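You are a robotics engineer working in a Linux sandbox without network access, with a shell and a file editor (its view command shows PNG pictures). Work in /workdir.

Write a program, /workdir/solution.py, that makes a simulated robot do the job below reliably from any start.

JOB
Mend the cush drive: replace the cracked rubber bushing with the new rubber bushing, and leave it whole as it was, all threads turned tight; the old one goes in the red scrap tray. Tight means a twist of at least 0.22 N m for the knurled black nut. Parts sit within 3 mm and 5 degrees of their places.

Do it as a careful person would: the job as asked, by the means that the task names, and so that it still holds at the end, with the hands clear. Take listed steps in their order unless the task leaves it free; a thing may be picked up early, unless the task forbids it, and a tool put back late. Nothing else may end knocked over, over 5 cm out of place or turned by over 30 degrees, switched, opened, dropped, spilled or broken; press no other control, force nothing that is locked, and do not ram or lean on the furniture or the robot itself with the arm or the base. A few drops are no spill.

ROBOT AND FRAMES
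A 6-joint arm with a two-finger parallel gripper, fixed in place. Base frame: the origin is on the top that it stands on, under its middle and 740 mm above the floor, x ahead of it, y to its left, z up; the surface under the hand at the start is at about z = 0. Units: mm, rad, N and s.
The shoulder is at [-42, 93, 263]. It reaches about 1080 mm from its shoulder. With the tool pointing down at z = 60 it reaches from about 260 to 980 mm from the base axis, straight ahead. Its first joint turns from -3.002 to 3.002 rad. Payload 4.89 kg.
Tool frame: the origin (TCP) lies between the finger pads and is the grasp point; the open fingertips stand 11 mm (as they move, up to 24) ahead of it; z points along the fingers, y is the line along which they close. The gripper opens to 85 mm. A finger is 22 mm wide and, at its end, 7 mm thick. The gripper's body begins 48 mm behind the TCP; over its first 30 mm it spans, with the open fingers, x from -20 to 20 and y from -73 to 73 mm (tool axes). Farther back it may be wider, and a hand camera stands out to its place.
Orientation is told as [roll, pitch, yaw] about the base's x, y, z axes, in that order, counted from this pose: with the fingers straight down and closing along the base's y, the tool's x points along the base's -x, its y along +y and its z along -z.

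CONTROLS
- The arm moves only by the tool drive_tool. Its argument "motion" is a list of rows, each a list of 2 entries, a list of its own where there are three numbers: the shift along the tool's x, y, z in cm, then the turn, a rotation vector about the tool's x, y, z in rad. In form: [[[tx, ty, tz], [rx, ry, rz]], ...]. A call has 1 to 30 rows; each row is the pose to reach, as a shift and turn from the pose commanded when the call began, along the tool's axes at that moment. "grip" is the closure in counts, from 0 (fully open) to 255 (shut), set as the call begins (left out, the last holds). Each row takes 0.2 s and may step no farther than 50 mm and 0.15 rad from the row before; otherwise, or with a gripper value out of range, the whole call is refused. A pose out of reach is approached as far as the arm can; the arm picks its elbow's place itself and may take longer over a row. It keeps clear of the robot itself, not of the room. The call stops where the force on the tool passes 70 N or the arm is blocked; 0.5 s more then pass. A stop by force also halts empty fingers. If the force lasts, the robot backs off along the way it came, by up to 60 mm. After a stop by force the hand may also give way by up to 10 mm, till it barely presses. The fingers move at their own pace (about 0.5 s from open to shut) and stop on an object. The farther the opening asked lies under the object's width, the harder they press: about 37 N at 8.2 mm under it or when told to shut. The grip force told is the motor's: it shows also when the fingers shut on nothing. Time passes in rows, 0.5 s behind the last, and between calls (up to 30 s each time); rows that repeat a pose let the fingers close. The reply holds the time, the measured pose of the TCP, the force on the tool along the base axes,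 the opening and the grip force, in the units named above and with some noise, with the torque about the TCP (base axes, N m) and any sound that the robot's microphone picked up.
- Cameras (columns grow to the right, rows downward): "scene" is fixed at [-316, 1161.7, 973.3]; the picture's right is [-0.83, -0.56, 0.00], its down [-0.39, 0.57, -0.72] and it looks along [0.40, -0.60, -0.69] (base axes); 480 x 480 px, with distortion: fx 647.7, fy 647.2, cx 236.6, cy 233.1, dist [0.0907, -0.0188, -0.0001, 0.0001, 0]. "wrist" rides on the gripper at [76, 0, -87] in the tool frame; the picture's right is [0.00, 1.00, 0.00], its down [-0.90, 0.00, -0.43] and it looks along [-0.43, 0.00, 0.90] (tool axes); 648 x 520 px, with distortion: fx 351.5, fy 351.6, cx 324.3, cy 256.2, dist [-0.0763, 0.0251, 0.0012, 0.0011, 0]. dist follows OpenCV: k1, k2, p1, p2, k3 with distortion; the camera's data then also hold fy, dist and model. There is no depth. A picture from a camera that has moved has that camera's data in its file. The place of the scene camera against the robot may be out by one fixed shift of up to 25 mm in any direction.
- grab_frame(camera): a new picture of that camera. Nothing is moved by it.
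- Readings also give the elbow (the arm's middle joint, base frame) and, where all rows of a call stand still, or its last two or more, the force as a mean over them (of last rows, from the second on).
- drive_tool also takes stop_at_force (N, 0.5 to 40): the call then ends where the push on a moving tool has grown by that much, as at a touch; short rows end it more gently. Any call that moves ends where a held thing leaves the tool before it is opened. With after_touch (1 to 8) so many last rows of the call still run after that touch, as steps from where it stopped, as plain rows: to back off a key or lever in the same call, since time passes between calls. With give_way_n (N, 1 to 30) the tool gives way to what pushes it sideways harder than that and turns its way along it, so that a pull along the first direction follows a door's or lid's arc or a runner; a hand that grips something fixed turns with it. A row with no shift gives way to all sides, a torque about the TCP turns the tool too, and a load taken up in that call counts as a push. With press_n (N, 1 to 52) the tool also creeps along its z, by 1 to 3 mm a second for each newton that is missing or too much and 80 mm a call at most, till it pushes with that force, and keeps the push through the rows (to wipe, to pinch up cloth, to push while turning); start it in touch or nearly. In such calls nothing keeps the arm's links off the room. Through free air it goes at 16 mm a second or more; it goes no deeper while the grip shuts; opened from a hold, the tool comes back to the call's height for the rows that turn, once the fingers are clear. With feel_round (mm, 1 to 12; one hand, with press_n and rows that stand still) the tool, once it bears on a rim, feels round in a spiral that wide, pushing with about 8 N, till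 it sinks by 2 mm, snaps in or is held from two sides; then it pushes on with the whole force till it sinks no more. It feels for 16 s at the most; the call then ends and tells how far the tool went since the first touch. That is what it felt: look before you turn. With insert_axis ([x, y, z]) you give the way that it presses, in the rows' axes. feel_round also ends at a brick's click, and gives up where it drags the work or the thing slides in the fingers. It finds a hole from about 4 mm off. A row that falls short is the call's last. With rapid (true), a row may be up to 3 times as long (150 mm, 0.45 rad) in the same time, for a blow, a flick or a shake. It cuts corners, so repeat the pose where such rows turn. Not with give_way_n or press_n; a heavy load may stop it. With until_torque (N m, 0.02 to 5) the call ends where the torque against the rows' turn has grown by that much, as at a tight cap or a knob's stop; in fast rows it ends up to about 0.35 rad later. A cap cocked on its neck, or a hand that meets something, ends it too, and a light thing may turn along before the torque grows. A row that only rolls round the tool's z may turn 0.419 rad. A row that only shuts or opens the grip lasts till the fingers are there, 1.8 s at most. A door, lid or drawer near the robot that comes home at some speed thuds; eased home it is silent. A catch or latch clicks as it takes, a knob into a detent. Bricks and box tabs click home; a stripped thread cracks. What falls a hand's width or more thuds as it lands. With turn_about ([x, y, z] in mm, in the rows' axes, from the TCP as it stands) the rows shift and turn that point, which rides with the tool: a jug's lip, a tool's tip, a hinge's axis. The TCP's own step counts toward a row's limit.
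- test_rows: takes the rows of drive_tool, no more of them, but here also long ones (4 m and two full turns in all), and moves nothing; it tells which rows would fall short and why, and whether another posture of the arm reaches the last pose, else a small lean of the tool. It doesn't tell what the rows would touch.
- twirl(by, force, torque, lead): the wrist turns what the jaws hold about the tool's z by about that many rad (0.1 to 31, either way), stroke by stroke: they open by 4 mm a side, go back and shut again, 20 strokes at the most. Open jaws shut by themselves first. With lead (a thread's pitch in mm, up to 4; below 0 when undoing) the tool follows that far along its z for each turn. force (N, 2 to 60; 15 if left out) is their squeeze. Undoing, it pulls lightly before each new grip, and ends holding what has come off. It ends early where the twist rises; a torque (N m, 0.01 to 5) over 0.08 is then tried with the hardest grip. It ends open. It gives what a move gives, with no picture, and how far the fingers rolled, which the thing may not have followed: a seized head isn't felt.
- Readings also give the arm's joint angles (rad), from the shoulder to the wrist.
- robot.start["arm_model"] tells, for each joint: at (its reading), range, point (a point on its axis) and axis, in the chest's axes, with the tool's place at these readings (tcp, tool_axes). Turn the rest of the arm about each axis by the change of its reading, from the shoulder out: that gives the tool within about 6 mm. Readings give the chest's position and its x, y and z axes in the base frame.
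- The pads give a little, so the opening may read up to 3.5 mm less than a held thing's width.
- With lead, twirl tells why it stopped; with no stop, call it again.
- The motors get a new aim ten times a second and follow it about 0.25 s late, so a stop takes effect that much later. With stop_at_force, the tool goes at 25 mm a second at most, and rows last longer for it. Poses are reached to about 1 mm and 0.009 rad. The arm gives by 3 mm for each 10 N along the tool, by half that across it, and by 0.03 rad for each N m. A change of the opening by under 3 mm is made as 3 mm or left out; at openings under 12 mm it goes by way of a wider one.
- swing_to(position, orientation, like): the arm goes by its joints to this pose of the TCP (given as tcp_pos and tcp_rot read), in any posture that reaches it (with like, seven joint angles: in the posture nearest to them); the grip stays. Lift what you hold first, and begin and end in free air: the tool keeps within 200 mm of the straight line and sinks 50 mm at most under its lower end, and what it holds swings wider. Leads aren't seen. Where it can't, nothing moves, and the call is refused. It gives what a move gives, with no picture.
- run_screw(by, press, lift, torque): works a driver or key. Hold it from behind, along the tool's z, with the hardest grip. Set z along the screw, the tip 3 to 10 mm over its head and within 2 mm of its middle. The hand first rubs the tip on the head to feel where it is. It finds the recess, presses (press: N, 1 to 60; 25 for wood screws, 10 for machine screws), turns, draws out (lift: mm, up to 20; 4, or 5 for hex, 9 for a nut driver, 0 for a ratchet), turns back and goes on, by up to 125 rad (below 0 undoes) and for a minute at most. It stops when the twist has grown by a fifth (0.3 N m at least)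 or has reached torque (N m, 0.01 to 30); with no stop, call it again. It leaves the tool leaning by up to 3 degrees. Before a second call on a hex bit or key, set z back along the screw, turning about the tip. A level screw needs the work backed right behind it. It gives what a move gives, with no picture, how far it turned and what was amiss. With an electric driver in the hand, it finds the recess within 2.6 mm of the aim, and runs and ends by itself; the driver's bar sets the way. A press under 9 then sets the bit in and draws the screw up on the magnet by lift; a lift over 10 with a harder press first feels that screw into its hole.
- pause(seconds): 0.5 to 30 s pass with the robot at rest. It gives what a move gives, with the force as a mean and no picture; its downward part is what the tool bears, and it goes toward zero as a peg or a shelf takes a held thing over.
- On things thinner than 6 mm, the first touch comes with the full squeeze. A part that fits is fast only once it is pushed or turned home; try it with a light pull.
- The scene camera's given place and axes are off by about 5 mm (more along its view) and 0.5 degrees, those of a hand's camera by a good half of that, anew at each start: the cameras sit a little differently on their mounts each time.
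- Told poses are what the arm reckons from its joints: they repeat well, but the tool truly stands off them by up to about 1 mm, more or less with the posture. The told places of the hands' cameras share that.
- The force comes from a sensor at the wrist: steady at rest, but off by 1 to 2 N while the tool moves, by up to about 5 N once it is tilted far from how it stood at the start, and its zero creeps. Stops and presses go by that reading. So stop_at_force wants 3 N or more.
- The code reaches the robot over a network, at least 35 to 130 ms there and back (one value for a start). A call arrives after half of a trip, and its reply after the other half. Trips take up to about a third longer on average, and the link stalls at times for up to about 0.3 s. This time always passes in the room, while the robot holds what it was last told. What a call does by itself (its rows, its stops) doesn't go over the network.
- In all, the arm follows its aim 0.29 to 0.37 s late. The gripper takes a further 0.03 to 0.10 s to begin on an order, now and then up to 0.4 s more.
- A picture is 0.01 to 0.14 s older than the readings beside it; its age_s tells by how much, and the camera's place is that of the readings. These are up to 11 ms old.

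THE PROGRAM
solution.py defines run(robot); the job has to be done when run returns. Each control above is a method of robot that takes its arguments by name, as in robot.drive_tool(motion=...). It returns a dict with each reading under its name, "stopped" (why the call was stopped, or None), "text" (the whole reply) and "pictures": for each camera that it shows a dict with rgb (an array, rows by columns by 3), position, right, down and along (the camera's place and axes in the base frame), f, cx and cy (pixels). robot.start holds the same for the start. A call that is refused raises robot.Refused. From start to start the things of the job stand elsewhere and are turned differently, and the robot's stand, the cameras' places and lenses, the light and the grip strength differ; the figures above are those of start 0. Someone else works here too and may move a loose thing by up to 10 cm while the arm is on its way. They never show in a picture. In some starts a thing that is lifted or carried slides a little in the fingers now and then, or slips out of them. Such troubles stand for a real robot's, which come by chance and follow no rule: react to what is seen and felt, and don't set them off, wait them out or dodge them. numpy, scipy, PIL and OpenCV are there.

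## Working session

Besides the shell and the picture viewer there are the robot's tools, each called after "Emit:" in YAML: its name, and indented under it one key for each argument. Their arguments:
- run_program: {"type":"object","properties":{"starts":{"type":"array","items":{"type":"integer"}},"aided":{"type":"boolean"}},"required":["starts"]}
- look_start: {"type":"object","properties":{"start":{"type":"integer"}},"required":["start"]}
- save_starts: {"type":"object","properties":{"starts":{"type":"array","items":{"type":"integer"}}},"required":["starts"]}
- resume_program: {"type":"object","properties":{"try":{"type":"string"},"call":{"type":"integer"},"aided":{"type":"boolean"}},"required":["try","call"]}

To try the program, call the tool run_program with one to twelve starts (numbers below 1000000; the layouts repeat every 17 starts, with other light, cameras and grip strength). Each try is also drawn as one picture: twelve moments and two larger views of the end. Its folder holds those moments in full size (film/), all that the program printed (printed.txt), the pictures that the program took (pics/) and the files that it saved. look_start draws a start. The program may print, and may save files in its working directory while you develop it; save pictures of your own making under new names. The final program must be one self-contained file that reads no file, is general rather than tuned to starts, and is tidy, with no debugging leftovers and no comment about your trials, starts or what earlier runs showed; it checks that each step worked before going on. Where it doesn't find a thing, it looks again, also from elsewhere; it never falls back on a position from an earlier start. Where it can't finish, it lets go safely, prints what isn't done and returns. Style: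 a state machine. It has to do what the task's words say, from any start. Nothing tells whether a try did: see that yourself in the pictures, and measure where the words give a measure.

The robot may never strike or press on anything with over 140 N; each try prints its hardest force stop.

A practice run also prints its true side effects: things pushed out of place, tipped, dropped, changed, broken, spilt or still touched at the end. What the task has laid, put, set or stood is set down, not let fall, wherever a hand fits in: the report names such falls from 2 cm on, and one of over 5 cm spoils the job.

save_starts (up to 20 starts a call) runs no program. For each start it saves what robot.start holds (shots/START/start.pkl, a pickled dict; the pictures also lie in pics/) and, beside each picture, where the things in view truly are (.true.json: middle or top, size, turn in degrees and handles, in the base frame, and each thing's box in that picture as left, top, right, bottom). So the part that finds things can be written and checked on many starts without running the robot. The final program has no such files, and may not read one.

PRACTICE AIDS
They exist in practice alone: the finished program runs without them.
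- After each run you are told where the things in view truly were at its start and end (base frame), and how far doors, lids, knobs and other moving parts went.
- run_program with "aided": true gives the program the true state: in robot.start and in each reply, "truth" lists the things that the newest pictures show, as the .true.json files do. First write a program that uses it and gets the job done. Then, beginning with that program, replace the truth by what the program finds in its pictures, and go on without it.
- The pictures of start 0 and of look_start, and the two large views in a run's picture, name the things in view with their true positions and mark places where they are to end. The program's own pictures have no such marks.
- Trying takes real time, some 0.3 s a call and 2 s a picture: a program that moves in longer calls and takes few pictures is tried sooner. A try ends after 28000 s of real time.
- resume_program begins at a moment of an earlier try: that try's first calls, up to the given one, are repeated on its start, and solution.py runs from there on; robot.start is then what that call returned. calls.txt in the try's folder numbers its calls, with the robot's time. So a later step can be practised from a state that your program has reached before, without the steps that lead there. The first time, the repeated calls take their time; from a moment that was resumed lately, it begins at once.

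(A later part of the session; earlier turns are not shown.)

View /workdir/view/a.png

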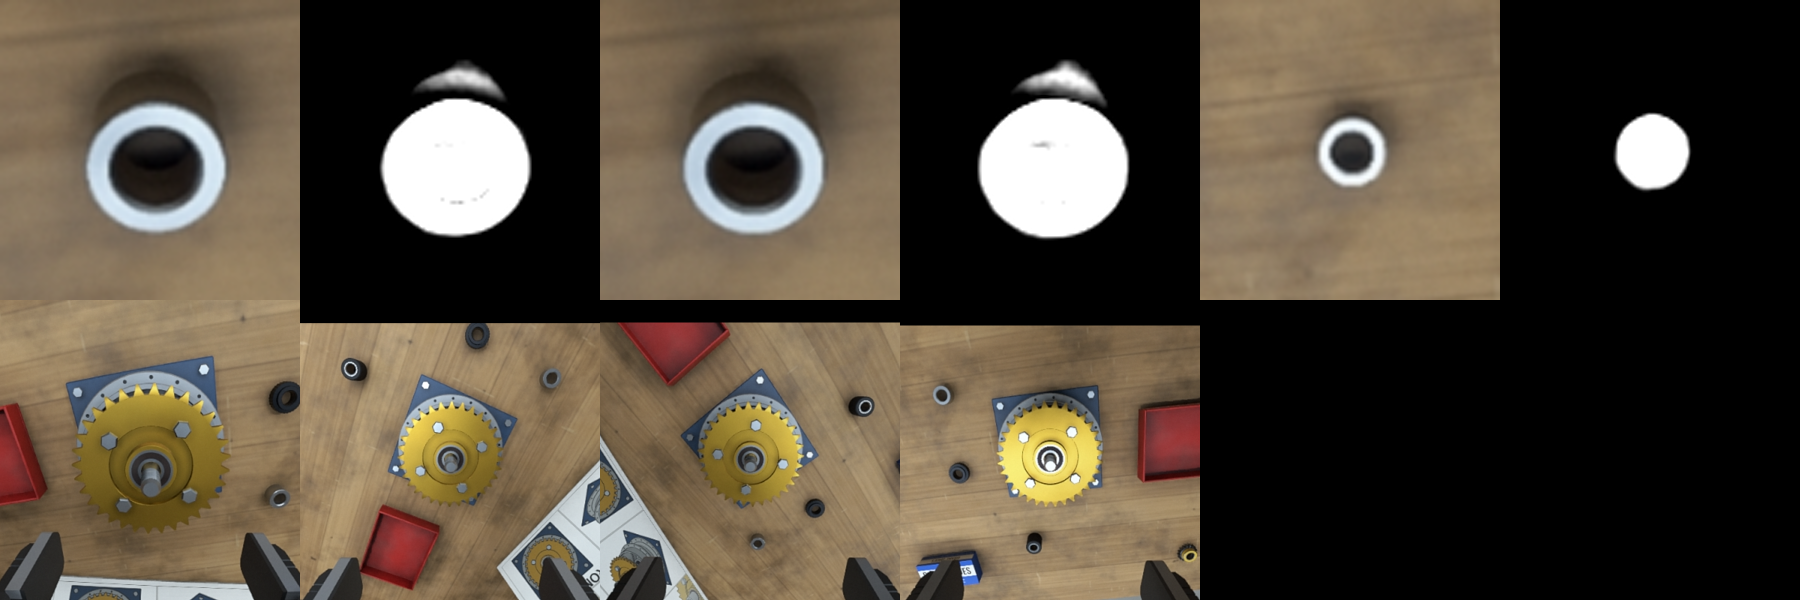

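```bash
cd /workdir && wc -l src/*.py && cat src/a_head.py src/b_vision.py
```

```text
  171 src/a_head.py
  380 src/b_vision.py
   56 src/c_bench.py
  196 src/d_arm.py
  770 src/e_job.py
    4 src/z_tail.py
 1577 total
"""Mends the cush drive: swaps its cracked rubber bushing for the new one and builds it up again.

The program is a state machine (class Job). It finds the drive, trues the hand camera on the carrier's bolts,
and then works through a list of moves, each of which takes one part from where it is to where it has to go.
After every move, and after every mishap, it looks all round the drive to see where that part really is.
Lengths are in mm and angles in rad, in the robot's base frame; the bench top is z = 0.
"""
from contextlib import suppress
from dataclasses import dataclass, replace
from enum import Enum, auto
from functools import cached_property, lru_cache
from itertools import chain, product

import cv2
import numpy as np
from scipy import ndimage
from scipy.optimize import least_squares
from scipy.spatial.transform import Rotation

TURN = 2 * np.pi
QUARTER = np.pi / 2
EVERY_WAY = np.linspace(0, TURN, 24, endpoint=False)
LIGHT, WARMTH = range(2)

# The drive
AXLE_TOP = 136.0
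POCKET_RIM = 65.0        # the top of the wheel's hub
HUB_RADIUS = 79.0
DRIVE_RADIUS = 82.0
PLATE_RADIUS = 125.0     # takes in the corners of its base plate
BOLT_CIRCLE = 42.43      # radius on which the carrier's bolts, its pins and the bushings lie
BOLT_HEIGHT = 39.4       # middle of a bolt's head over the carrier's foot
DISC_HEIGHT = 37.0       # the sprocket's face over the carrier's foot
PITCH = 1.5
TIGHT = 0.22             # N m, asked for
TIGHTEN_TO = 0.38        # N m, aimed at
TRAY_HEIGHT = 30.0

# The hand
FINGERTIPS = 24.0        # how far they stand ahead of the TCP
PINCH = 16.0             # how far ahead of the TCP a fallen part is taken
TAKING_LEAN = -0.5       # of the hand as it takes a part that is to be tipped over
GIVE = 0.3               # mm that the arm yields along the tool for each N
STROKE = 5.6             # roll of one stroke on the nut
OVER_THE_DRIVE = AXLE_TOP + 24 + FINGERTIPS
LOOKOUT_HEIGHT = 340.0
LOOKOUTS = ((215, -2.6), (215, -0.5), (215, 1.6),      # the TCP's height over the drive, and the wrist's angle
            (LOOKOUT_HEIGHT, 2.6), (LOOKOUT_HEIGHT, 0.5), (LOOKOUT_HEIGHT, -1.6))

# Balls that stand for the hand, as x, y, z in the tool's axes and radius. A finger's y counts from its pad.
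FINGER_BALLS = np.array([(-7, 4, 20, 4), (7, 4, 20, 4), (0, 16, -30, 16)])
BODY_BALLS = np.array([(0, -46, -64, 20), (0, 0, -64, 20), (0, 46, -64, 20), (76, 0, -87, 25),
                       (0, 0, -120, 42), (0, 0, -180, 42), (0, 0, -242, 50)])
CRAMPED = 8.0            # a crowding at which something is sure to be touched


@dataclass(frozen=True)
class Edge:
    """A circle on a part, at which the picture's light or warmth rises (+1) or falls (-1) outwards."""
    radius: float
    height: float
    channel: int
    sign: int


@dataclass(frozen=True)
class Shape:
    """A round part. Heights count from its foot."""
    radius: float        # outermost
    height: float
    width: float         # where the fingers take it
    grip: float          # height of the TCP in the grasp
    seat: float          # z of its foot in the drive
    entry: float         # z of its foot where it first meets the drive
    home: float          # a foot under this z has passed all that it could catch on
    way: tuple           # how high its foot is carried, by its distance from the axle
    face: tuple          # radii between which its top face is of one colour
    edges: tuple
    on_axle: tuple = None    # the edges that show there, if they are others than on the bench
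    pale: bool = False
    boss: tuple = None       # radius and height of a narrower piece at its foot

    @property
    def opening(self):
        return self.width + 12

    @property
    def lookalike(self):
        """The turn after which the lying part looks much the same. A pale one mirrors the wood and so seems square."""
        return QUARTER if self.pale else np.pi


OFF_THE_AXLE = ((50, AXLE_TOP + 9), (65, 112), (100, 112), (130, 50))
NUT = Shape(radius=17, height=14, width=33.5, grip=24.5, seat=117, entry=AXLE_TOP, home=133, way=OFF_THE_AXLE,
            face=(9, 16), edges=(Edge(7.9, 14, WARMTH, -1), Edge(16.75, 14, WARMTH, 1)),
            on_axle=(Edge(16.75, 14, WARMTH, 1),), boss=(12.5, 4))
INVERTED_NUT = replace(NUT, edges=(Edge(7.9, 14, WARMTH, -1), Edge(16.75, 10, WARMTH, 1)))
COLLAR = Shape(radius=13, height=18, width=26, grip=26, seat=99, entry=AXLE_TOP, home=112, way=OFF_THE_AXLE,
               face=(8.5, 12.5), edges=(Edge(8, 18, WARMTH, -1), Edge(13, 18, WARMTH, 1)),
               on_axle=(Edge(13, 18, LIGHT, -1), Edge(13, 18, WARMTH, 1)), pale=True)
CARRIER = Shape(radius=69, height=42, width=44, grip=56.5, seat=57, entry=114, home=65,
                way=((82, 123), (94, 86), (122, 78), (140, 50)),
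                face=(24, 59), edges=(Edge(11.24, 42.5, LIGHT, -1), Edge(16.45, 42.5, LIGHT, 1)))
BUSHING = Shape(radius=14, height=32, width=27.5, grip=33, seat=45, entry=POCKET_RIM, home=59,
                way=((100, 87), (130, 50)), face=(9.5, 13.5), edges=(Edge(9, 32, LIGHT, -1),))


class Stance(Enum):
    UPRIGHT = auto()
    LYING = auto()
    INVERTED = auto()


@dataclass(frozen=True)
class Sighting:
    """A loose part as a picture shows it. The yaw of a lying part points from its top to its foot."""
    xy: np.ndarray
    stance: Stance = Stance.UPRIGHT
    yaw: float = 0.0


class Trouble(Exception):
    """A step did not work out."""


def ramp(value, low, high):
    return np.clip((value - low) / (high - low), 0, 1)


def wrap(angle, period=TURN):
    return (angle + period / 2) % period - period / 2


def heading(angle):
    return np.stack([np.cos(angle), np.sin(angle)], -1)


def direction(vector):
    return np.arctan2(vector[1], vector[0])


def distance(a, b):
    return np.linalg.norm(np.asarray(a) - b, axis=-1)


def at_height(xy, z):
    xy = np.asarray(xy, float)
    return np.concatenate([xy, np.broadcast_to(z, xy.shape[:-1])[..., None]], -1)


def unit(vectors):
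    return vectors / distance(vectors, 0)[..., None]


def spaced(line, step):
    """Points at even steps along a line through the given ones, without the first."""
    run = np.r_[0, np.cumsum(distance(line[1:], line[:-1]))]
    stops = np.linspace(0, run[-1], int(run[-1] / step) + 2)[1:]
    return np.stack([np.interp(stops, run, coordinate) for coordinate in np.transpose(line)], -1)


def grid(centre, reach, step):
    """Square field of xy places round a centre."""
    line = np.arange(-round(reach / step), round(reach / step) + 1) * step
    return np.stack(np.meshgrid(line, line, indexing='ij'), -1) + np.asarray(centre, float)


def ring_kernel(inner, outer, step):
    radius = distance(grid((0, 0), outer + step, step), 0)
    return (ramp(radius, inner - step / 2, inner + step / 2) * ramp(radius, outer + step / 2, outer - step / 2)
            ).astype(np.float32)


# ---------------------------------------------------------------------------------------------------- seeing

def recent_property(method):
    """A property whose value is kept for the last few objects only, as it takes much memory."""
    return property(lru_cache(maxsize=6)(method))


class View:
    """A picture with its camera. The colour maps run from 0 to 1 and are reckoned against the bench's wood."""

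    def __init__(self, picture, position=None):
        self.rgb = np.asarray(picture['rgb'])
        self.focal = np.array([picture['f'], picture.get('fy', picture['f'])])
        self.centre = np.array([picture['cx'], picture['cy']])
        self.distortion = np.asarray(picture.get('dist', np.zeros(5)), float)
        axes = np.column_stack([picture['right'], picture['down'], picture['along']])
        self.axes = self.told_axes = Rotation.from_matrix(axes).as_matrix()
        self.position = self.told_position = np.array(picture['position'] if position is None else position, float)
        self.last_row = self.rgb.shape[0] - 1
        self.change = None

    def remount(self, error):
        """Corrects the camera's place by a shift and a turn, both in its own axes."""
        self.position = self.told_position + self.told_axes @ error[:3]
        self.axes = self.told_axes @ Rotation.from_rotvec(error[3:]).as_matrix()
        return self

    def project(self, points):
        local = (np.asarray(points, float) - self.position) @ self.axes
        depth = np.maximum(local[..., 2], 1e-3)
        x, y = np.clip(local[..., 0] / depth, -1.5, 1.5), np.clip(local[..., 1] / depth, -1.5, 1.5)
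        k1, k2, p1, p2, k3 = self.distortion
        r2 = x * x + y * y
        gain = 1 + r2 * (k1 + r2 * (k2 + r2 * k3))
        bent = [x * gain + 2 * p1 * x * y + p2 * (r2 + 2 * x * x), y * gain + 2 * p2 * x * y + p1 * (r2 + 2 * y * y)]
        return np.stack(bent, -1) * self.focal + self.centre

    def sample(self, image, points):
        """The image's values at points in space, and whether each of them is in sight above the fingers."""
        pixels = self.project(points)
        column, row = pixels[..., 0], pixels[..., 1]
        seen = (column >= 0) & (column <= self.rgb.shape[1] - 1) & (row >= 0) & (row <= self.last_row)
        return ndimage.map_coordinates(image, [row, column], order=1, mode='nearest'), seen

    @property
    def smooth(self):
        return cv2.GaussianBlur(self.rgb.astype(np.float32), (0, 0), 0.7) + 4

    @cached_property
    def wood_colour(self):
        red, green, blue = self.smooth[:int(self.last_row):2, ::2].reshape(-1, 3).T
        wood = (abs(np.log(red / green) - 0.29) < 0.19) & (abs(np.log(green / blue) - 0.4) < 0.22) & (green > 45)
        if wood.sum() < 200:
            wood[:] = True
        return np.median(green[wood]) * np.float32([np.median((red / green)[wood]), 1, np.median((blue / green)[wood])])

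    @recent_property
    def tone(self):
        """Redness, yellowness and lightness, each 0 on plain wood."""
        red, green, blue = np.log(self.smooth / self.wood_colour).transpose(2, 0, 1)
        return red - green, green - blue, np.log(self.smooth.sum(2) / self.wood_colour.sum())

    @recent_property
    def channels(self):
        """LIGHT and WARMTH, scaled so that a clear edge is a step of 1 or more in either."""
        red, _, blue = (self.smooth / self.wood_colour).transpose(2, 0, 1)
        return 9 * np.sqrt(blue), 10 * (red - 0.56 * blue)

    @property
    def red(self):
        return ramp(self.tone[0], 0.35, 0.55)

    @recent_property
    def gold(self):
        """Yellower than any mix of wood and grey, which holds in a glare too."""
        return ramp(self.tone[1] - 1.4 * self.tone[0], 0.19, 0.33) * (1 - self.red)

    @recent_property
    def plain(self):
        """Black, grey, white or blue: anything colder or much darker than wood."""
        cold = ramp(self.tone[0] + self.tone[1], -0.17, -0.33)
        dark = ramp(self.tone[2], -0.7, -1.0)
        return np.maximum(cold, dark) * (1 - self.red) * (1 - self.gold)

    @property
    def wood(self):
        return (1 - self.red) * (1 - self.gold) * (1 - self.plain)

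    @property
    def brown(self):
        """Wood, or rubber that has perished."""
        return ramp(self.tone[0] + self.tone[1], -0.5, -0.38) * (1 - self.red) * (1 - self.gold)

    def compare(self, before, colour, body):
        """Maps where a colour is new since an earlier picture from the same place, or lies within a body's outline."""
        column, row = self.project(body[0]) - before.project(body[0])
        old, new = ndimage.shift(before.tone, (0, row, column), order=1, mode='nearest'), np.array(self.tone)
        beyond = np.maximum(new - ndimage.maximum_filter(old, (1, 3, 3)), ndimage.minimum_filter(old, (1, 3, 3)) - new)
        change = ramp(np.max([beyond[0], beyond[1], 0.4 * beyond[2]], 0), 0.08, 0.2).astype(np.float32)
        cv2.fillConvexPoly(change, cv2.convexHull(self.project(body).round().astype(np.int32)), 1)
        self.change = change * getattr(self, colour)


def ring_mean(views, colour, places, z, radii):
    """For each place of a grid, the mean of a colour on a level ring round it, and how much of the ring shows."""
    step = places[1, 0, 0] - places[0, 0, 0]
    total = count = 0
    for view in views:
        values, seen = view.sample(getattr(view, colour), at_height(places, z))
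        total, count = total + values * seen, count + seen
    kernel = ring_kernel(*radii, step)
    kernel /= kernel.sum()
    mean, shown = (cv2.filter2D(field.astype(np.float32), -1, kernel, borderType=cv2.BORDER_CONSTANT)
                   for field in (total / np.maximum(count, 1), count > 0))
    return mean / np.maximum(shown, 0.05), shown


def peaks(score, places, least, apart, most=4):
    """The places of the highest scores, best first."""
    score, found = score.copy(), []
    while len(found) < most and score.max() >= least:
        found.append(places[np.unravel_index(score.argmax(), score.shape)])
        score[distance(places, found[-1]) < apart] = -np.inf
    return found


def sprocket_places(view, centre, reach, foot, step=3.0, least=0.45):
    """Places where a gold disc of the sprocket's size shows."""
    places = grid(centre, reach + 90, step)
    inside, shown = ring_mean([view], 'gold', places, foot + DISC_HEIGHT, CARRIER.face)
    outside, _ = ring_mean([view], 'gold', places, foot + DISC_HEIGHT, (70, 88))
    return peaks((inside - outside) * ramp(shown, 0.2, 0.7), places, least, 80)


OUTWARD = at_height(heading(np.linspace(0, TURN, 48, endpoint=False)), 0)


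def bolt_places(xy, yaw):
    return xy + BOLT_CIRCLE * heading(yaw + QUARTER * (np.arange(4) + 0.5))


def find_bolts(view, xy, foot):
    """The carrier's yaw (within a quarter turn) and the points in space of those bolt heads that show."""
    z = foot + BOLT_HEIGHT
    yaws = np.linspace(0, QUARTER, 45, endpoint=False)
    heads = np.array([bolt_places(xy, yaw) for yaw in yaws])[:, :, None, None] + grid((0, 0), 5, 2.5)
    gold, seen = view.sample(view.gold, at_height(heads, z))
    yaw = yaws[((1 - gold) * seen).sum((1, 2, 3)).argmax()]
    bolts = {}
    for index, place in enumerate(bolt_places(xy, yaw)):
        for reach in (13, 11, 11):
            patch = grid(place, 15, 0.4)
            yellowness, seen = view.sample(view.tone[1], at_height(patch, z))
            radius = distance(patch, place)
            head, round_it = np.percentile(yellowness[radius < 7], 25), np.median(yellowness[abs(radius - 13) < 2])
            weight = ramp(yellowness, 0.4 * head + 0.6 * round_it, 0.6 * head + 0.4 * round_it - 1e-6)
            weight *= radius < reach
            if round_it - head < 0.25 or not seen[radius < 9].all():
                break
            place = np.tensordot(weight, patch, 2) / weight.sum()
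        else:
            if 90 < weight.sum() * 0.4 ** 2 < 260:
                bolts[index] = at_height(place, z)
    return yaw, bolts


def carrier_pose(view, xy, foot):
    """The carrier's middle and its yaw within a quarter turn, from its bolts; None if too few of them show."""
    yaw, bolts = find_bolts(view, xy, foot)
    if len(bolts) < 3:
        return None
    heads = np.array(list(bolts.values()))[:, :2]
    fit = least_squares(lambda pose: (bolt_places(pose[:2], pose[2])[list(bolts)] - heads).ravel(), [*xy, yaw])
    return (fit.x[:2], fit.x[2]) if abs(fit.fun).max() < 1.5 else None


def fit_leaning(views, guesses):
    """Fits the carrier, in any attitude, to the gold in several views; None if it doesn't fit.

    A pose, guessed or found, is the middle of the hub's top and the carrier's axis.
    """
    rings = ((12, 0, 0), (17, 0, 0), (27, -7, 1), (54, -5, 1), (60, -5, 1), (72, -6, 0), (78, -6, 0))
    model = np.concatenate([radius * OUTWARD + [0, 0, z] for radius, z, _ in rings])
    wanted = np.repeat([gold for *_, gold in rings], len(OUTWARD))

    def misses(values, images):
        points = values[:3] + Rotation.from_rotvec([*values[3:], 0]).apply(model)
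        samples = [view.sample(image, points) for view, image in zip(views, images)]
        return np.concatenate([np.where(seen, gold - wanted, 0.2) for gold, seen in samples])

    poses = [np.r_[hub, np.cross([0, 0, 1], axis)[:2]] for hub, axis in guesses]
    for blur in 8, 3, 1.2:
        images = [cv2.GaussianBlur(view.gold, (0, 0), blur) for view in views]
        fits = [least_squares(misses, pose, args=[images], x_scale=[5, 5, 5, 0.1, 0.1], max_nfev=25) for pose in poses]
        fits.sort(key=lambda fit: fit.cost)
        poses = [fit.x for fit in fits[:4]]
    best = fits[0]
    axis = Rotation.from_rotvec([*best.x[3:], 0]).apply([0, 0, 1.0])
    misfit = np.mean(best.fun.reshape(len(views), -1) ** 2, 1).max()
    print('dbg leaning', round(misfit, 3), round(np.mean(best.fun ** 2), 3), best.x[:3], round(np.degrees(np.arccos(axis[2])), 1), round(np.degrees(direction(axis))), 'centre', best.x[:3] - 21 * axis)
    return (best.x[:3], axis) if misfit < 0.2 and axis[2] > 0.4 else None


def fit_camera(sightings, xy, yaw):
    """Fits the hand camera's mounting error and the drive's place to bolt heads seen from several sides.

    A sighting is a view, the bolt's number and its pixel. Gives the error, xy, yaw and the miss in pixels.
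    """
    spread = np.array([3, 3, 3, 0.006, 0.006, 0.006])

    def misses(values):
        bolts = at_height(bolt_places(values[6:8], values[8]), CARRIER.seat + BOLT_HEIGHT)
        pixels = [view.remount(values[:6]).project(bolts[index]) - pixel for view, index, pixel in sightings]
        return np.concatenate(pixels + [0.3 * values[:6] / spread])

    fit = least_squares(misses, np.r_[np.zeros(6), xy, yaw], loss='soft_l1', f_scale=0.4,
                        x_scale=np.r_[spread, 3, 3, 0.02])
    return fit.x[:6], fit.x[6:8], fit.x[8], np.median(abs(fit.fun))


def edge_support(view, edges, feet):
    """How clearly a part's edges show, from -1 to 1, for each of several places of its foot."""
    support = []
    for edge in edges:
        middles = feet[..., None, :] + [0, 0, edge.height]
        inner, outer = (view.sample(view.channels[edge.channel], middles + (edge.radius + side) * OUTWARD)[0]
                        for side in (-0.9, 0.9))
        support.append(np.tanh(edge.sign * (outer - inner)).mean(-1))
    return np.mean(support, 0)


def match_edges(view, shape, foot, reach):
    """Looks within reach of a point for the foot of a part. Gives it and the share of its edges that show."""
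    feet = at_height(grid(foot[:2], reach, 0.8), foot[2]).reshape(-1, 3)
    return fit_edges(view, shape, feet[edge_support(view, shape.edges, feet).argmax()])


def on_seat(views, shape, seat):
    """The height of the foot of a part that is on its seat, home or not; None if it is not there."""
    feet = np.stack([at_height(grid(seat, 2, 1.0), z) for z in np.arange(shape.seat - 3, shape.entry + 3, 0.5)])
    support = np.mean([edge_support(view, shape.on_axle or shape.edges, feet) for view in views], 0)
    print('dbg seat', round(support.max(), 2), feet[np.unravel_index(support.argmax(), support.shape)] - [*seat, shape.seat])
    return feet[..., 2].flat[support.argmax()] if support.max() > 0.55 else None


def fit_edges(view, shape, foot):
    """Moves a part's foot sideways till its edges lie on the steepest slopes in the picture."""
    for reach in (3.0, 2.0):
        steps = np.arange(-reach - 0.5, reach + 0.6, 0.25)
        between = steps[2:-2]
        found = []
        for edge in shape.edges:
            offset = edge.radius * OUTWARD + [0, 0, edge.height]
            pixel = view.project(foot + offset)
            along = view.project(foot + offset + 0.1 * np.cross([0, 0, 1], OUTWARD)) - pixel
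            normal = unit(along[:, ::-1] * [-1, 1])
            line = pixel[:, None] + steps[:, None] * normal[:, None]
            profile = ndimage.map_coordinates(view.channels[edge.channel], [line[..., 1], line[..., 0]], order=1,
                                              mode='nearest')
            slope = edge.sign * (profile[:, 4:] - profile[:, :-4])
            steepest = slope.max(1)
            weight = np.maximum(slope - 0.75 * steepest[:, None], 0)
            weight *= abs(between - between[slope.argmax(1), None]) < 1.6
            target = pixel + normal * (weight @ between / (weight.sum(1) + 1e-9))[:, None]
            found.append((offset, normal, target, steepest > 0.25))
        offsets, normals, targets, clear = map(np.concatenate, zip(*found))
        if clear.sum() < 8:
            return foot, 0.0
        fit = least_squares(lambda move: ((view.project(foot + [*move, 0] + offsets) - targets) * normals).sum(1)[clear],
                            [0, 0], loss='cauchy', f_scale=0.6)
        foot = foot + [*fit.x, 0]
    return foot, np.sum(abs(fit.fun) < 1.2) / len(clear)


def blobs(view, shape, centre, reach):
    """Places on the bench with a plain patch of about this part's size."""
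    places = grid(centre, reach + 30, 2.0 if reach < 200 else 3.0)
    inside, shown = ring_mean([view], 'plain', places, 0.7 * shape.height, (0, shape.face[1]))
    outside, _ = ring_mean([view], 'plain', places, 0.7 * shape.height, (shape.radius + 7, shape.radius + 19))
    return peaks((inside - outside) * (shown > 0.95) * (distance(places, centre) < reach), places, 0.18, 26, most=8)


def amid_wood(view, xy, radius):
    """Whether the bench's wood shows round most of a thing of this radius."""
    wood, seen = view.sample(view.wood, at_height(xy + (radius + 18) * heading(EVERY_WAY), 0))
    return seen.mean() > 0.6 and wood[seen].mean() > 0.55


def outline_match(view, shape, xy, yaw=None):
    """Slides the outline of a part, lying with this yaw or else upright, over the picture near xy.

    Gives how well it parts plain colour from the rest, from -1 to 1, and the best place for it.
    """
    middle = at_height(xy, shape.height / 2 if yaw is None else shape.radius)
    axes = np.eye(3) if yaw is None else Rotation.from_euler('yz', [-QUARTER, yaw]).as_matrix()
    boss_radius, boss_height = shape.boss or (shape.radius, 0)
    outline = np.zeros((81, 81), np.uint8)
    for radius, ends in (boss_radius, (0, boss_height)), (shape.radius, (boss_height, shape.height)):
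        rims = np.concatenate([radius * OUTWARD + [0, 0, z - shape.height / 2] for z in ends]) @ axes.T
        rays = middle + rims - view.position
        level = rims[:, :2] - rays[:, :2] * rims[:, 2:] / rays[:, 2:]
        cv2.fillConvexPoly(outline, cv2.convexHull(((level[:, ::-1] + 40) * 16).astype(np.int32)), 1, shift=4)
    border = cv2.dilate(outline, np.ones((3, 3), np.uint8), iterations=4) - outline
    places = grid(xy, 54, 1.0)
    plain = view.sample(view.plain, at_height(places, middle[2]))[0].astype(np.float32)
    match = cv2.matchTemplate(plain, (outline / outline.sum() - border / border.sum()).astype(np.float32), cv2.TM_CCORR)
    return match.max(), places[40:-40, 40:-40][np.unravel_index(match.argmax(), match.shape)]


def boss_shadow(view, foot):
    """How dark a band runs across the nut's face on the camera's side, as it does if the boss is on top."""
    arc = heading(direction(view.position - foot) + np.linspace(-0.8, 0.8, 15))
    points = at_height(foot[:2] + np.arange(10, 15.6, 0.5)[:, None, None] * arc, foot[2] + NUT.height)
    return np.ptp(np.median(view.sample(view.tone[2], points)[0], 1))


def face_tone(view, shape, foot):
    """Median warmth and lightness of a part's top face."""
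    radii = np.linspace(shape.face[0] + 0.8, shape.face[1] - 0.8, 4)[:, None, None]
    return tone_at(view, at_height(foot[:2] + radii * heading(EVERY_WAY), foot[2] + shape.height))


def tone_at(view, points):
    redness, yellowness, lightness = (np.median(view.sample(channel, points)[0]) for channel in view.tone)
    return redness + yellowness, lightness


def make_out(view, shape, xy):
    """How the small part near xy stands or lies on the bench; None if the thing there is something else."""
    foot, share = max((match_edges(view, model, at_height(xy, 0), 16)
                       for model in ([NUT, INVERTED_NUT] if shape is NUT else [shape])), key=lambda match: match[1])
    if share > 0.6:
        inverted = shape is NUT and boss_shadow(view, foot) > 0.27
        sighting = Sighting(foot[:2], Stance.INVERTED if inverted else Stance.UPRIGHT)
        warmth, lightness = face_tone(view, shape, foot)
    else:
        matches = [(*outline_match(view, shape, xy, yaw), yaw) for yaw in np.linspace(0, TURN, 36, endpoint=False)]
        match, middle, yaw = max(matches, key=lambda candidate: candidate[0])
        sighting = Sighting(middle, Stance.LYING, yaw) if match > 0.6 else None
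        warmth, lightness = tone_at(view, at_height(grid(middle, 4, 1.0), 2 * shape.radius - 1))
        print('dbg lying', round(match, 2))
    print('dbg make_out', round(share, 2), round(warmth, 2), round(lightness, 2), sighting)
    return sighting if warmth < -0.1 and (lightness > -0.7 if shape.pale else lightness < -0.1) else None


def find_stray(views, drive, possible):
    """The middle of a small thing that has come into the compared views at a possible place; or None."""
    best, middle = 0.45, None
    for z in range(12, 125, 6):
        places = grid(drive, 400 if z < 20 else DRIVE_RADIUS + 45, 3.0)
        away = distance(places, drive)
        inside, shown = ring_mean(views, 'change', places, z, (0, 14))
        outside, _ = ring_mean(views, 'change', places, z, (26, 36))
        borne = away > 50 if z < 20 else (away > 20) & (away < DRIVE_RADIUS + 15)
        score = (inside - outside) * (shown > 0.9) * borne * possible(places)
        if score.max() > best:
            best, middle = score.max(), at_height(places[np.unravel_index(score.argmax(), score.shape)], z)
    print('dbg stray', round(best, 2), middle)
    return middle


def find_tray(views, centre, reach):
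    """The corners of the largest red patch, if it has a tray's size; else None."""
    step = 2.0
    places = grid(centre, reach, step)
    red, shown = np.min([ring_mean(views, 'red', places, z, (0, step)) for z in (0, TRAY_HEIGHT)], 0)
    labels, count = ndimage.label(ndimage.binary_fill_holes((red > 0.5) & (shown > 0.5)))
    if not count:
        return None
    box = cv2.minAreaRect(places[labels == np.bincount(labels[labels > 0]).argmax()].astype(np.float32))
    return cv2.boxPoints(box) if min(box[1]) > 80 and max(box[1]) < 190 else None


def inset(corners, xy):
    """How far places lie inside a rectangle; below 0 if they are outside."""
    if corners is None:
        return -np.inf
    return np.sum((xy[..., None, :] - corners) * unit(np.roll(corners, 1, 0) - corners), -1).min(-1)
```

```bash
cd /workdir && cat src/c_bench.py src/d_arm.py
```

```text
class Bench:
    """A map of the bench round the drive: where its wood is bare, and where its open, known part ends."""
    STEP = 4.0
    LOW_THINGS = 50.0        # the height reckoned for what lies about on it
    BULKY_THINGS = 270.0     # and for anything bulky at its edge, like the leaflet
    SLANT = 0.36             # by which that leans back

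    def __init__(self, drive, views):
        self.drive = drive
        self.places = grid(drive, 520, self.STEP)
        self.bare, self.red, seen = np.zeros((3, *self.places.shape[:2]), bool)
        points = at_height(self.places, 0)
        for view in views:
            wood, shown = view.sample(cv2.GaussianBlur(view.wood, (0, 0), 1.5), points)
            for z in (0, 50, 100):
                passing = points + (view.position - points) * z / view.position[2]
                shown &= distance(passing[..., :2], drive) > DRIVE_RADIUS
            seen |= shown
            self.bare |= shown & (wood > 0.45)
            self.red |= shown & (view.sample(view.red, points)[0] > 0.5)
        self.plate = distance(self.places, drive) < PLATE_RADIUS
        labels, _ = ndimage.label(ndimage.binary_opening(self.bare | self.red | self.plate, iterations=3))
        known = ndimage.binary_fill_holes(labels == labels[self.plate].max())
        self.from_edge = self.room_in(known) - self.room_in(~known)
        rim = ndimage.binary_opening(seen & ~known, iterations=2)
        bulky = ndimage.binary_propagation(ndimage.binary_erosion(rim, iterations=12), mask=rim)
        self.from_bulky = np.where(bulky, self.from_edge, self.room_in(~bulky)) if bulky.any() else self.from_edge + 500

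    def room_in(self, area):
        """For each place, the distance to the nearest one outside an area."""
        return ndimage.distance_transform_edt(area) * self.STEP

    def lookup(self, field, xy):
        cells = (np.atleast_2d(xy) - self.places[0, 0]) / self.STEP
        return ndimage.map_coordinates(field, np.moveaxis(cells, -1, 0), order=1, mode='nearest')

    def good_spots(self, radius, handiness, taken):
        """Places to set a part down, the best first: near the drive, and clear of all else and the taken (xy, radius)."""
        room = self.room_in(np.pad(self.bare & (self.from_edge > 0), 1))[1:-1, 1:-1]
        for xy, other in taken:
            room = np.minimum(room, distance(self.places, xy) - other)
        away = distance(self.places, self.drive)
        score = np.minimum(room - radius, 45) + 0.3 * np.minimum(self.from_edge, 120) - 0.25 * away + handiness
        spots = peaks(np.where((room > radius + 14) & (away > 150), score, -np.inf), self.places, -1000, 35, most=16)
        if not spots:
            raise Trouble('there is no free place on the bench')
        return spots

    def gaps(self, points, xy, radius):
        """How far points in space keep from the low things (bar a part at xy), the bulky ones, and the top."""
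        free = self.bare | self.red | self.plate | (distance(self.places, xy) < radius + 10)
        places, z = points[..., :2], points[..., 2]
        return [np.maximum(self.lookup(self.room_in(free), places), z - self.LOW_THINGS),
                np.maximum(self.lookup(self.from_bulky, places) + self.SLANT * z, z - self.BULKY_THINGS), z + 20]


# ---------------------------------------------------------------------------------------------------- moving

def tool_axes(roll, pitch, yaw):
    return Rotation.from_euler('xyz', [roll, pitch, yaw]).as_matrix() @ np.diag([-1.0, 1.0, -1.0])


def closure(width):
    return int(np.clip((85.2 - width) * 3, 0, 255))


class Arm:
    """Drives the tool with its fingers pointing down. Rows count from the commanded pose, so it tracks that."""

    def __init__(self, robot):
        self.robot = robot
        self.reply = robot.start
        self.aim, self.aim_axes = self.position, self.axes
        self.least_width = None    # while a part is held: the opening that it needs at the least
        model = robot.start['arm_model']
        self.pivot = np.array(model['point'][0][:2])
        self.sideways = (np.array(model['tcp'][:2]) - self.pivot) @ model['axis'][1][:2]
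        self.wrist_range = model['range'][-1][1] - 0.15
        camera = View(robot.start['pictures']['wrist'])
        self.camera_offset = (camera.position - self.position) @ camera.axes
        self.camera_error = np.zeros(6)

    @property
    def position(self):
        return np.array(self.reply['tcp_pos'], float)

    @property
    def axes(self):
        return tool_axes(*self.reply['tcp_rot'])

    @property
    def yaw(self):
        return self.reply['tcp_rot'][2]

    @property
    def lean(self):
        return self.reply['tcp_rot'][1]

    @property
    def bank(self):
        return self.reply['tcp_rot'][0]

    @property
    def wrist(self):
        return self.reply['joint angles'][-1]

    @property
    def force(self):
        return np.array(self.reply.get('mean force', self.reply['contact_force']), float)

    @property
    def width(self):
        return self.reply['width']

    @property
    def holding(self):
        return self.least_width is not None

    def reaches(self, xy):
        return abs(distance(xy, self.pivot) - 585) < 300

    def reaches_easily(self, xy):
        return abs(distance(xy, self.pivot) - 555) < 225

    def within_reach(self, xy):
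        """The nearest place that the hand can look down from."""
        away = distance(xy, self.pivot)
        return self.pivot + (xy - self.pivot) * np.clip(away, 420, 810) / away

    def bearing(self, xy):
        """The first joint's angle with the tool over xy."""
        x, y = (xy[..., :2] - self.pivot).T
        return np.arctan2(y, x) - np.arcsin(np.clip(self.sideways / np.hypot(x, y), -1, 1))

    def wrist_for(self, xy, yaw):
        """The wrist's angle that gives the tool this yaw over xy."""
        return wrap(self.wrist + self.bearing(xy) - self.bearing(self.position) - (yaw - self.yaw))

    def yaw_for(self, xy, wrist):
        return self.wrist_for(xy, 0.0) - wrist

    def outline(self, tcps, yaws, lean, opening):
        """Balls that stand for the fingers' way, the hand and the wrist's links: middles for each pose, and radii."""
        finger = FINGER_BALLS + [0, opening / 2, 0, 0]
        between = [(0, y, 20, 3) for y in np.linspace(-opening / 2, opening / 2, 7)]
        balls = np.vstack([between, finger, finger * [1, -1, 1, 1], BODY_BALLS])
        axes = np.array([tool_axes(0, lean, yaw) for yaw in yaws])
        middles = tcps[:, None] + balls[:, :3] @ axes.transpose(0, 2, 1)
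        left = at_height(heading(self.bearing(middles[:, -1]) + QUARTER), 0)
        bend = middles[:, -1] - 100 * unit(np.cross(axes[..., 2], left))
        return np.hstack([middles, np.stack([bend, bend - 105 * left], 1)]), np.r_[balls[:, 3], 60, 68]

    def look(self):
        picture = self.robot.grab_frame(camera='wrist')['pictures']['wrist']
        view = View(picture, self.position + View(picture).axes @ self.camera_offset)
        view.last_row = view.project(self.position + self.axes @ [13, 0, FINGERTIPS])[1]
        return view.remount(self.camera_error)

    def drive(self, rows, **options):
        """Runs rows of (shift, turn) in the tool's axes. Tells whether the stop that was asked for ended them."""
        motion = [[[float(mm) / 10 for mm in shift], [float(angle) for angle in turn]] for shift, turn in rows]
        self.reply = self.robot.drive_tool(motion=motion, **options)
        stop, short = self.reply['stopped'], 'out of reach' in self.reply['text']
        way = self.aim_axes @ rows[-1][0]
        if stop and 'stop_at_force' in options and 'asked' in stop and not np.any(rows[-1][1]):
            self.aim = self.aim + way * ((self.position - self.aim) @ way) / (way @ way)
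        elif stop or short or 'feel_round' in options:
            self.aim, self.aim_axes = self.position, self.axes
        else:
            self.aim = self.aim + way
            self.aim_axes = self.aim_axes @ Rotation.from_rotvec(rows[-1][1]).as_matrix()
        if 'press_n' in options:
            self.aim[2] = self.position[2] - GIVE * self.force[2]
        if self.holding and self.width < self.least_width - 2.5:
            self.least_width = None
            raise Trouble('the part slipped out of the fingers')
        if short or stop and 'asked' not in stop and 'press_n' not in options:
            raise Trouble(stop or 'a pose was out of reach')
        return bool(stop)

    def move(self, *points, turn=0.0, lean=0.0, bank=0.0, **options):
        """Goes from point to point, evenly turning the tool's yaw, leaning it (camera up if positive) and banking it."""
        attitude = np.array([bank, lean, self.yaw + turn])
        swing = distance(attitude, self.reply['tcp_rot'])
        path = [self.aim]
        for point in points:
            count = int(np.ceil(max(distance(point, path[-1]) / 48, swing / 0.13 / len(points), 1)))
            path += list(np.linspace(path[-1], point, count + 1)[1:])
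        attitudes = np.linspace(self.reply['tcp_rot'], attitude, len(path))
        rows = [((point - self.aim) @ self.aim_axes,
                 Rotation.from_matrix(self.aim_axes.T @ tool_axes(*attitude)).as_rotvec())
                for point, attitude in zip(path[1:], attitudes[1:])]
        self.drive(rows + rows[-1:], **options)
        lag = Rotation.from_matrix(self.axes @ self.aim_axes.T).as_rotvec()
        self.aim = self.aim + 0.2 * (self.position - self.aim)
        self.aim_axes = Rotation.from_rotvec(0.3 * lag).as_matrix() @ self.aim_axes

    def roll(self, angle, rise=0.0, step=0.41, hold=0, **options):
        """Turns the wrist (clockwise from above if positive) while rising along the tool's own axis."""
        count = int(np.ceil(max(abs(angle) / step, abs(rise) / 48, 1)))
        parts = np.linspace(0, 1, count + 1)[0 if 'grip' in options else 1:]
        rows = [([0, 0, -rise * part], [0, 0, angle * part]) for part in parts]
        return self.drive(rows + rows[-1:] * hold, **options)

    def turn_to(self, xy, yaw):
        """Sets the wrist as it has to be for this yaw over xy, or as near to that as its range allows."""
        angle = np.clip(self.wrist_for(xy, yaw), -self.wrist_range, self.wrist_range) - self.wrist
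        if abs(angle) > 0.01:
            self.roll(angle, hold=1)

    def follow(self, line):
        """Goes slowly along a line with the wrist at rest."""
        points = spaced(line, 14)
        for leg in np.array_split(points, len(points) // 28 + 1):
            self.move(*leg, turn=wrap(self.bearing(leg[-1]) - self.bearing(self.position)))

    def rise_to(self, z):
        if self.position[2] < z - 2:
            self.roll(0, z - self.aim[2], hold=1)

    def go(self, xy, z, yaw):
        """Takes the empty hand to a pose: up to where it clears the drive, unless it is nearly there, across and down."""
        near = distance(self.position[:2], xy) < 15 and abs(wrap(yaw - self.yaw)) < 0.3
        top = z if near else max(z, OVER_THE_DRIVE)
        self.rise_to(top)
        wrist = np.clip(self.wrist_for(xy, yaw), -self.wrist_range, self.wrist_range)
        if abs(wrist - self.wrist) > 0.6:
            self.turn_to(xy, yaw)
        turn = self.wrist - wrist + wrap(self.bearing(xy) - self.bearing(self.position))
        points = [at_height(xy, top)] + [at_height(xy, top), at_height(xy, z)] * bool(top > z + 1)
        if distance(self.aim, points[-1]) > 2 or abs(turn) > 0.02:
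            self.move(*points, turn=turn)

    def feel(self, length, force, gently=0.0, way=(0, 0, -1.0)):
        """Goes down or another way (back, by a negative length) till a touch, and slowly over the last stretch."""
        slow = min(gently, abs(length))
        stops = np.sign(length) * np.r_[np.linspace(0, abs(length) - slow, int((abs(length) - slow) / 48) + 2)[1:],
                                        np.linspace(abs(length) - slow, abs(length), int(slow / 2) + 1)[1:]]
        return self.drive([(way @ self.aim_axes * stop, np.zeros(3)) for stop in stops], stop_at_force=force)

    def open_to(self, width, roll=0.0, rise=0.0):
        self.least_width = None
        self.roll(roll, rise, grip=closure(width))

    def shut_on(self, width, give_or_take=3.5, lightly=False):
        """Shuts the fingers and tells whether a thing of this width is between them."""
        self.roll(0, grip=closure(width - 2.5 if lightly else 0))
        if abs(self.width - width) < give_or_take:
            self.least_width = width - give_or_take
        return self.holding
```

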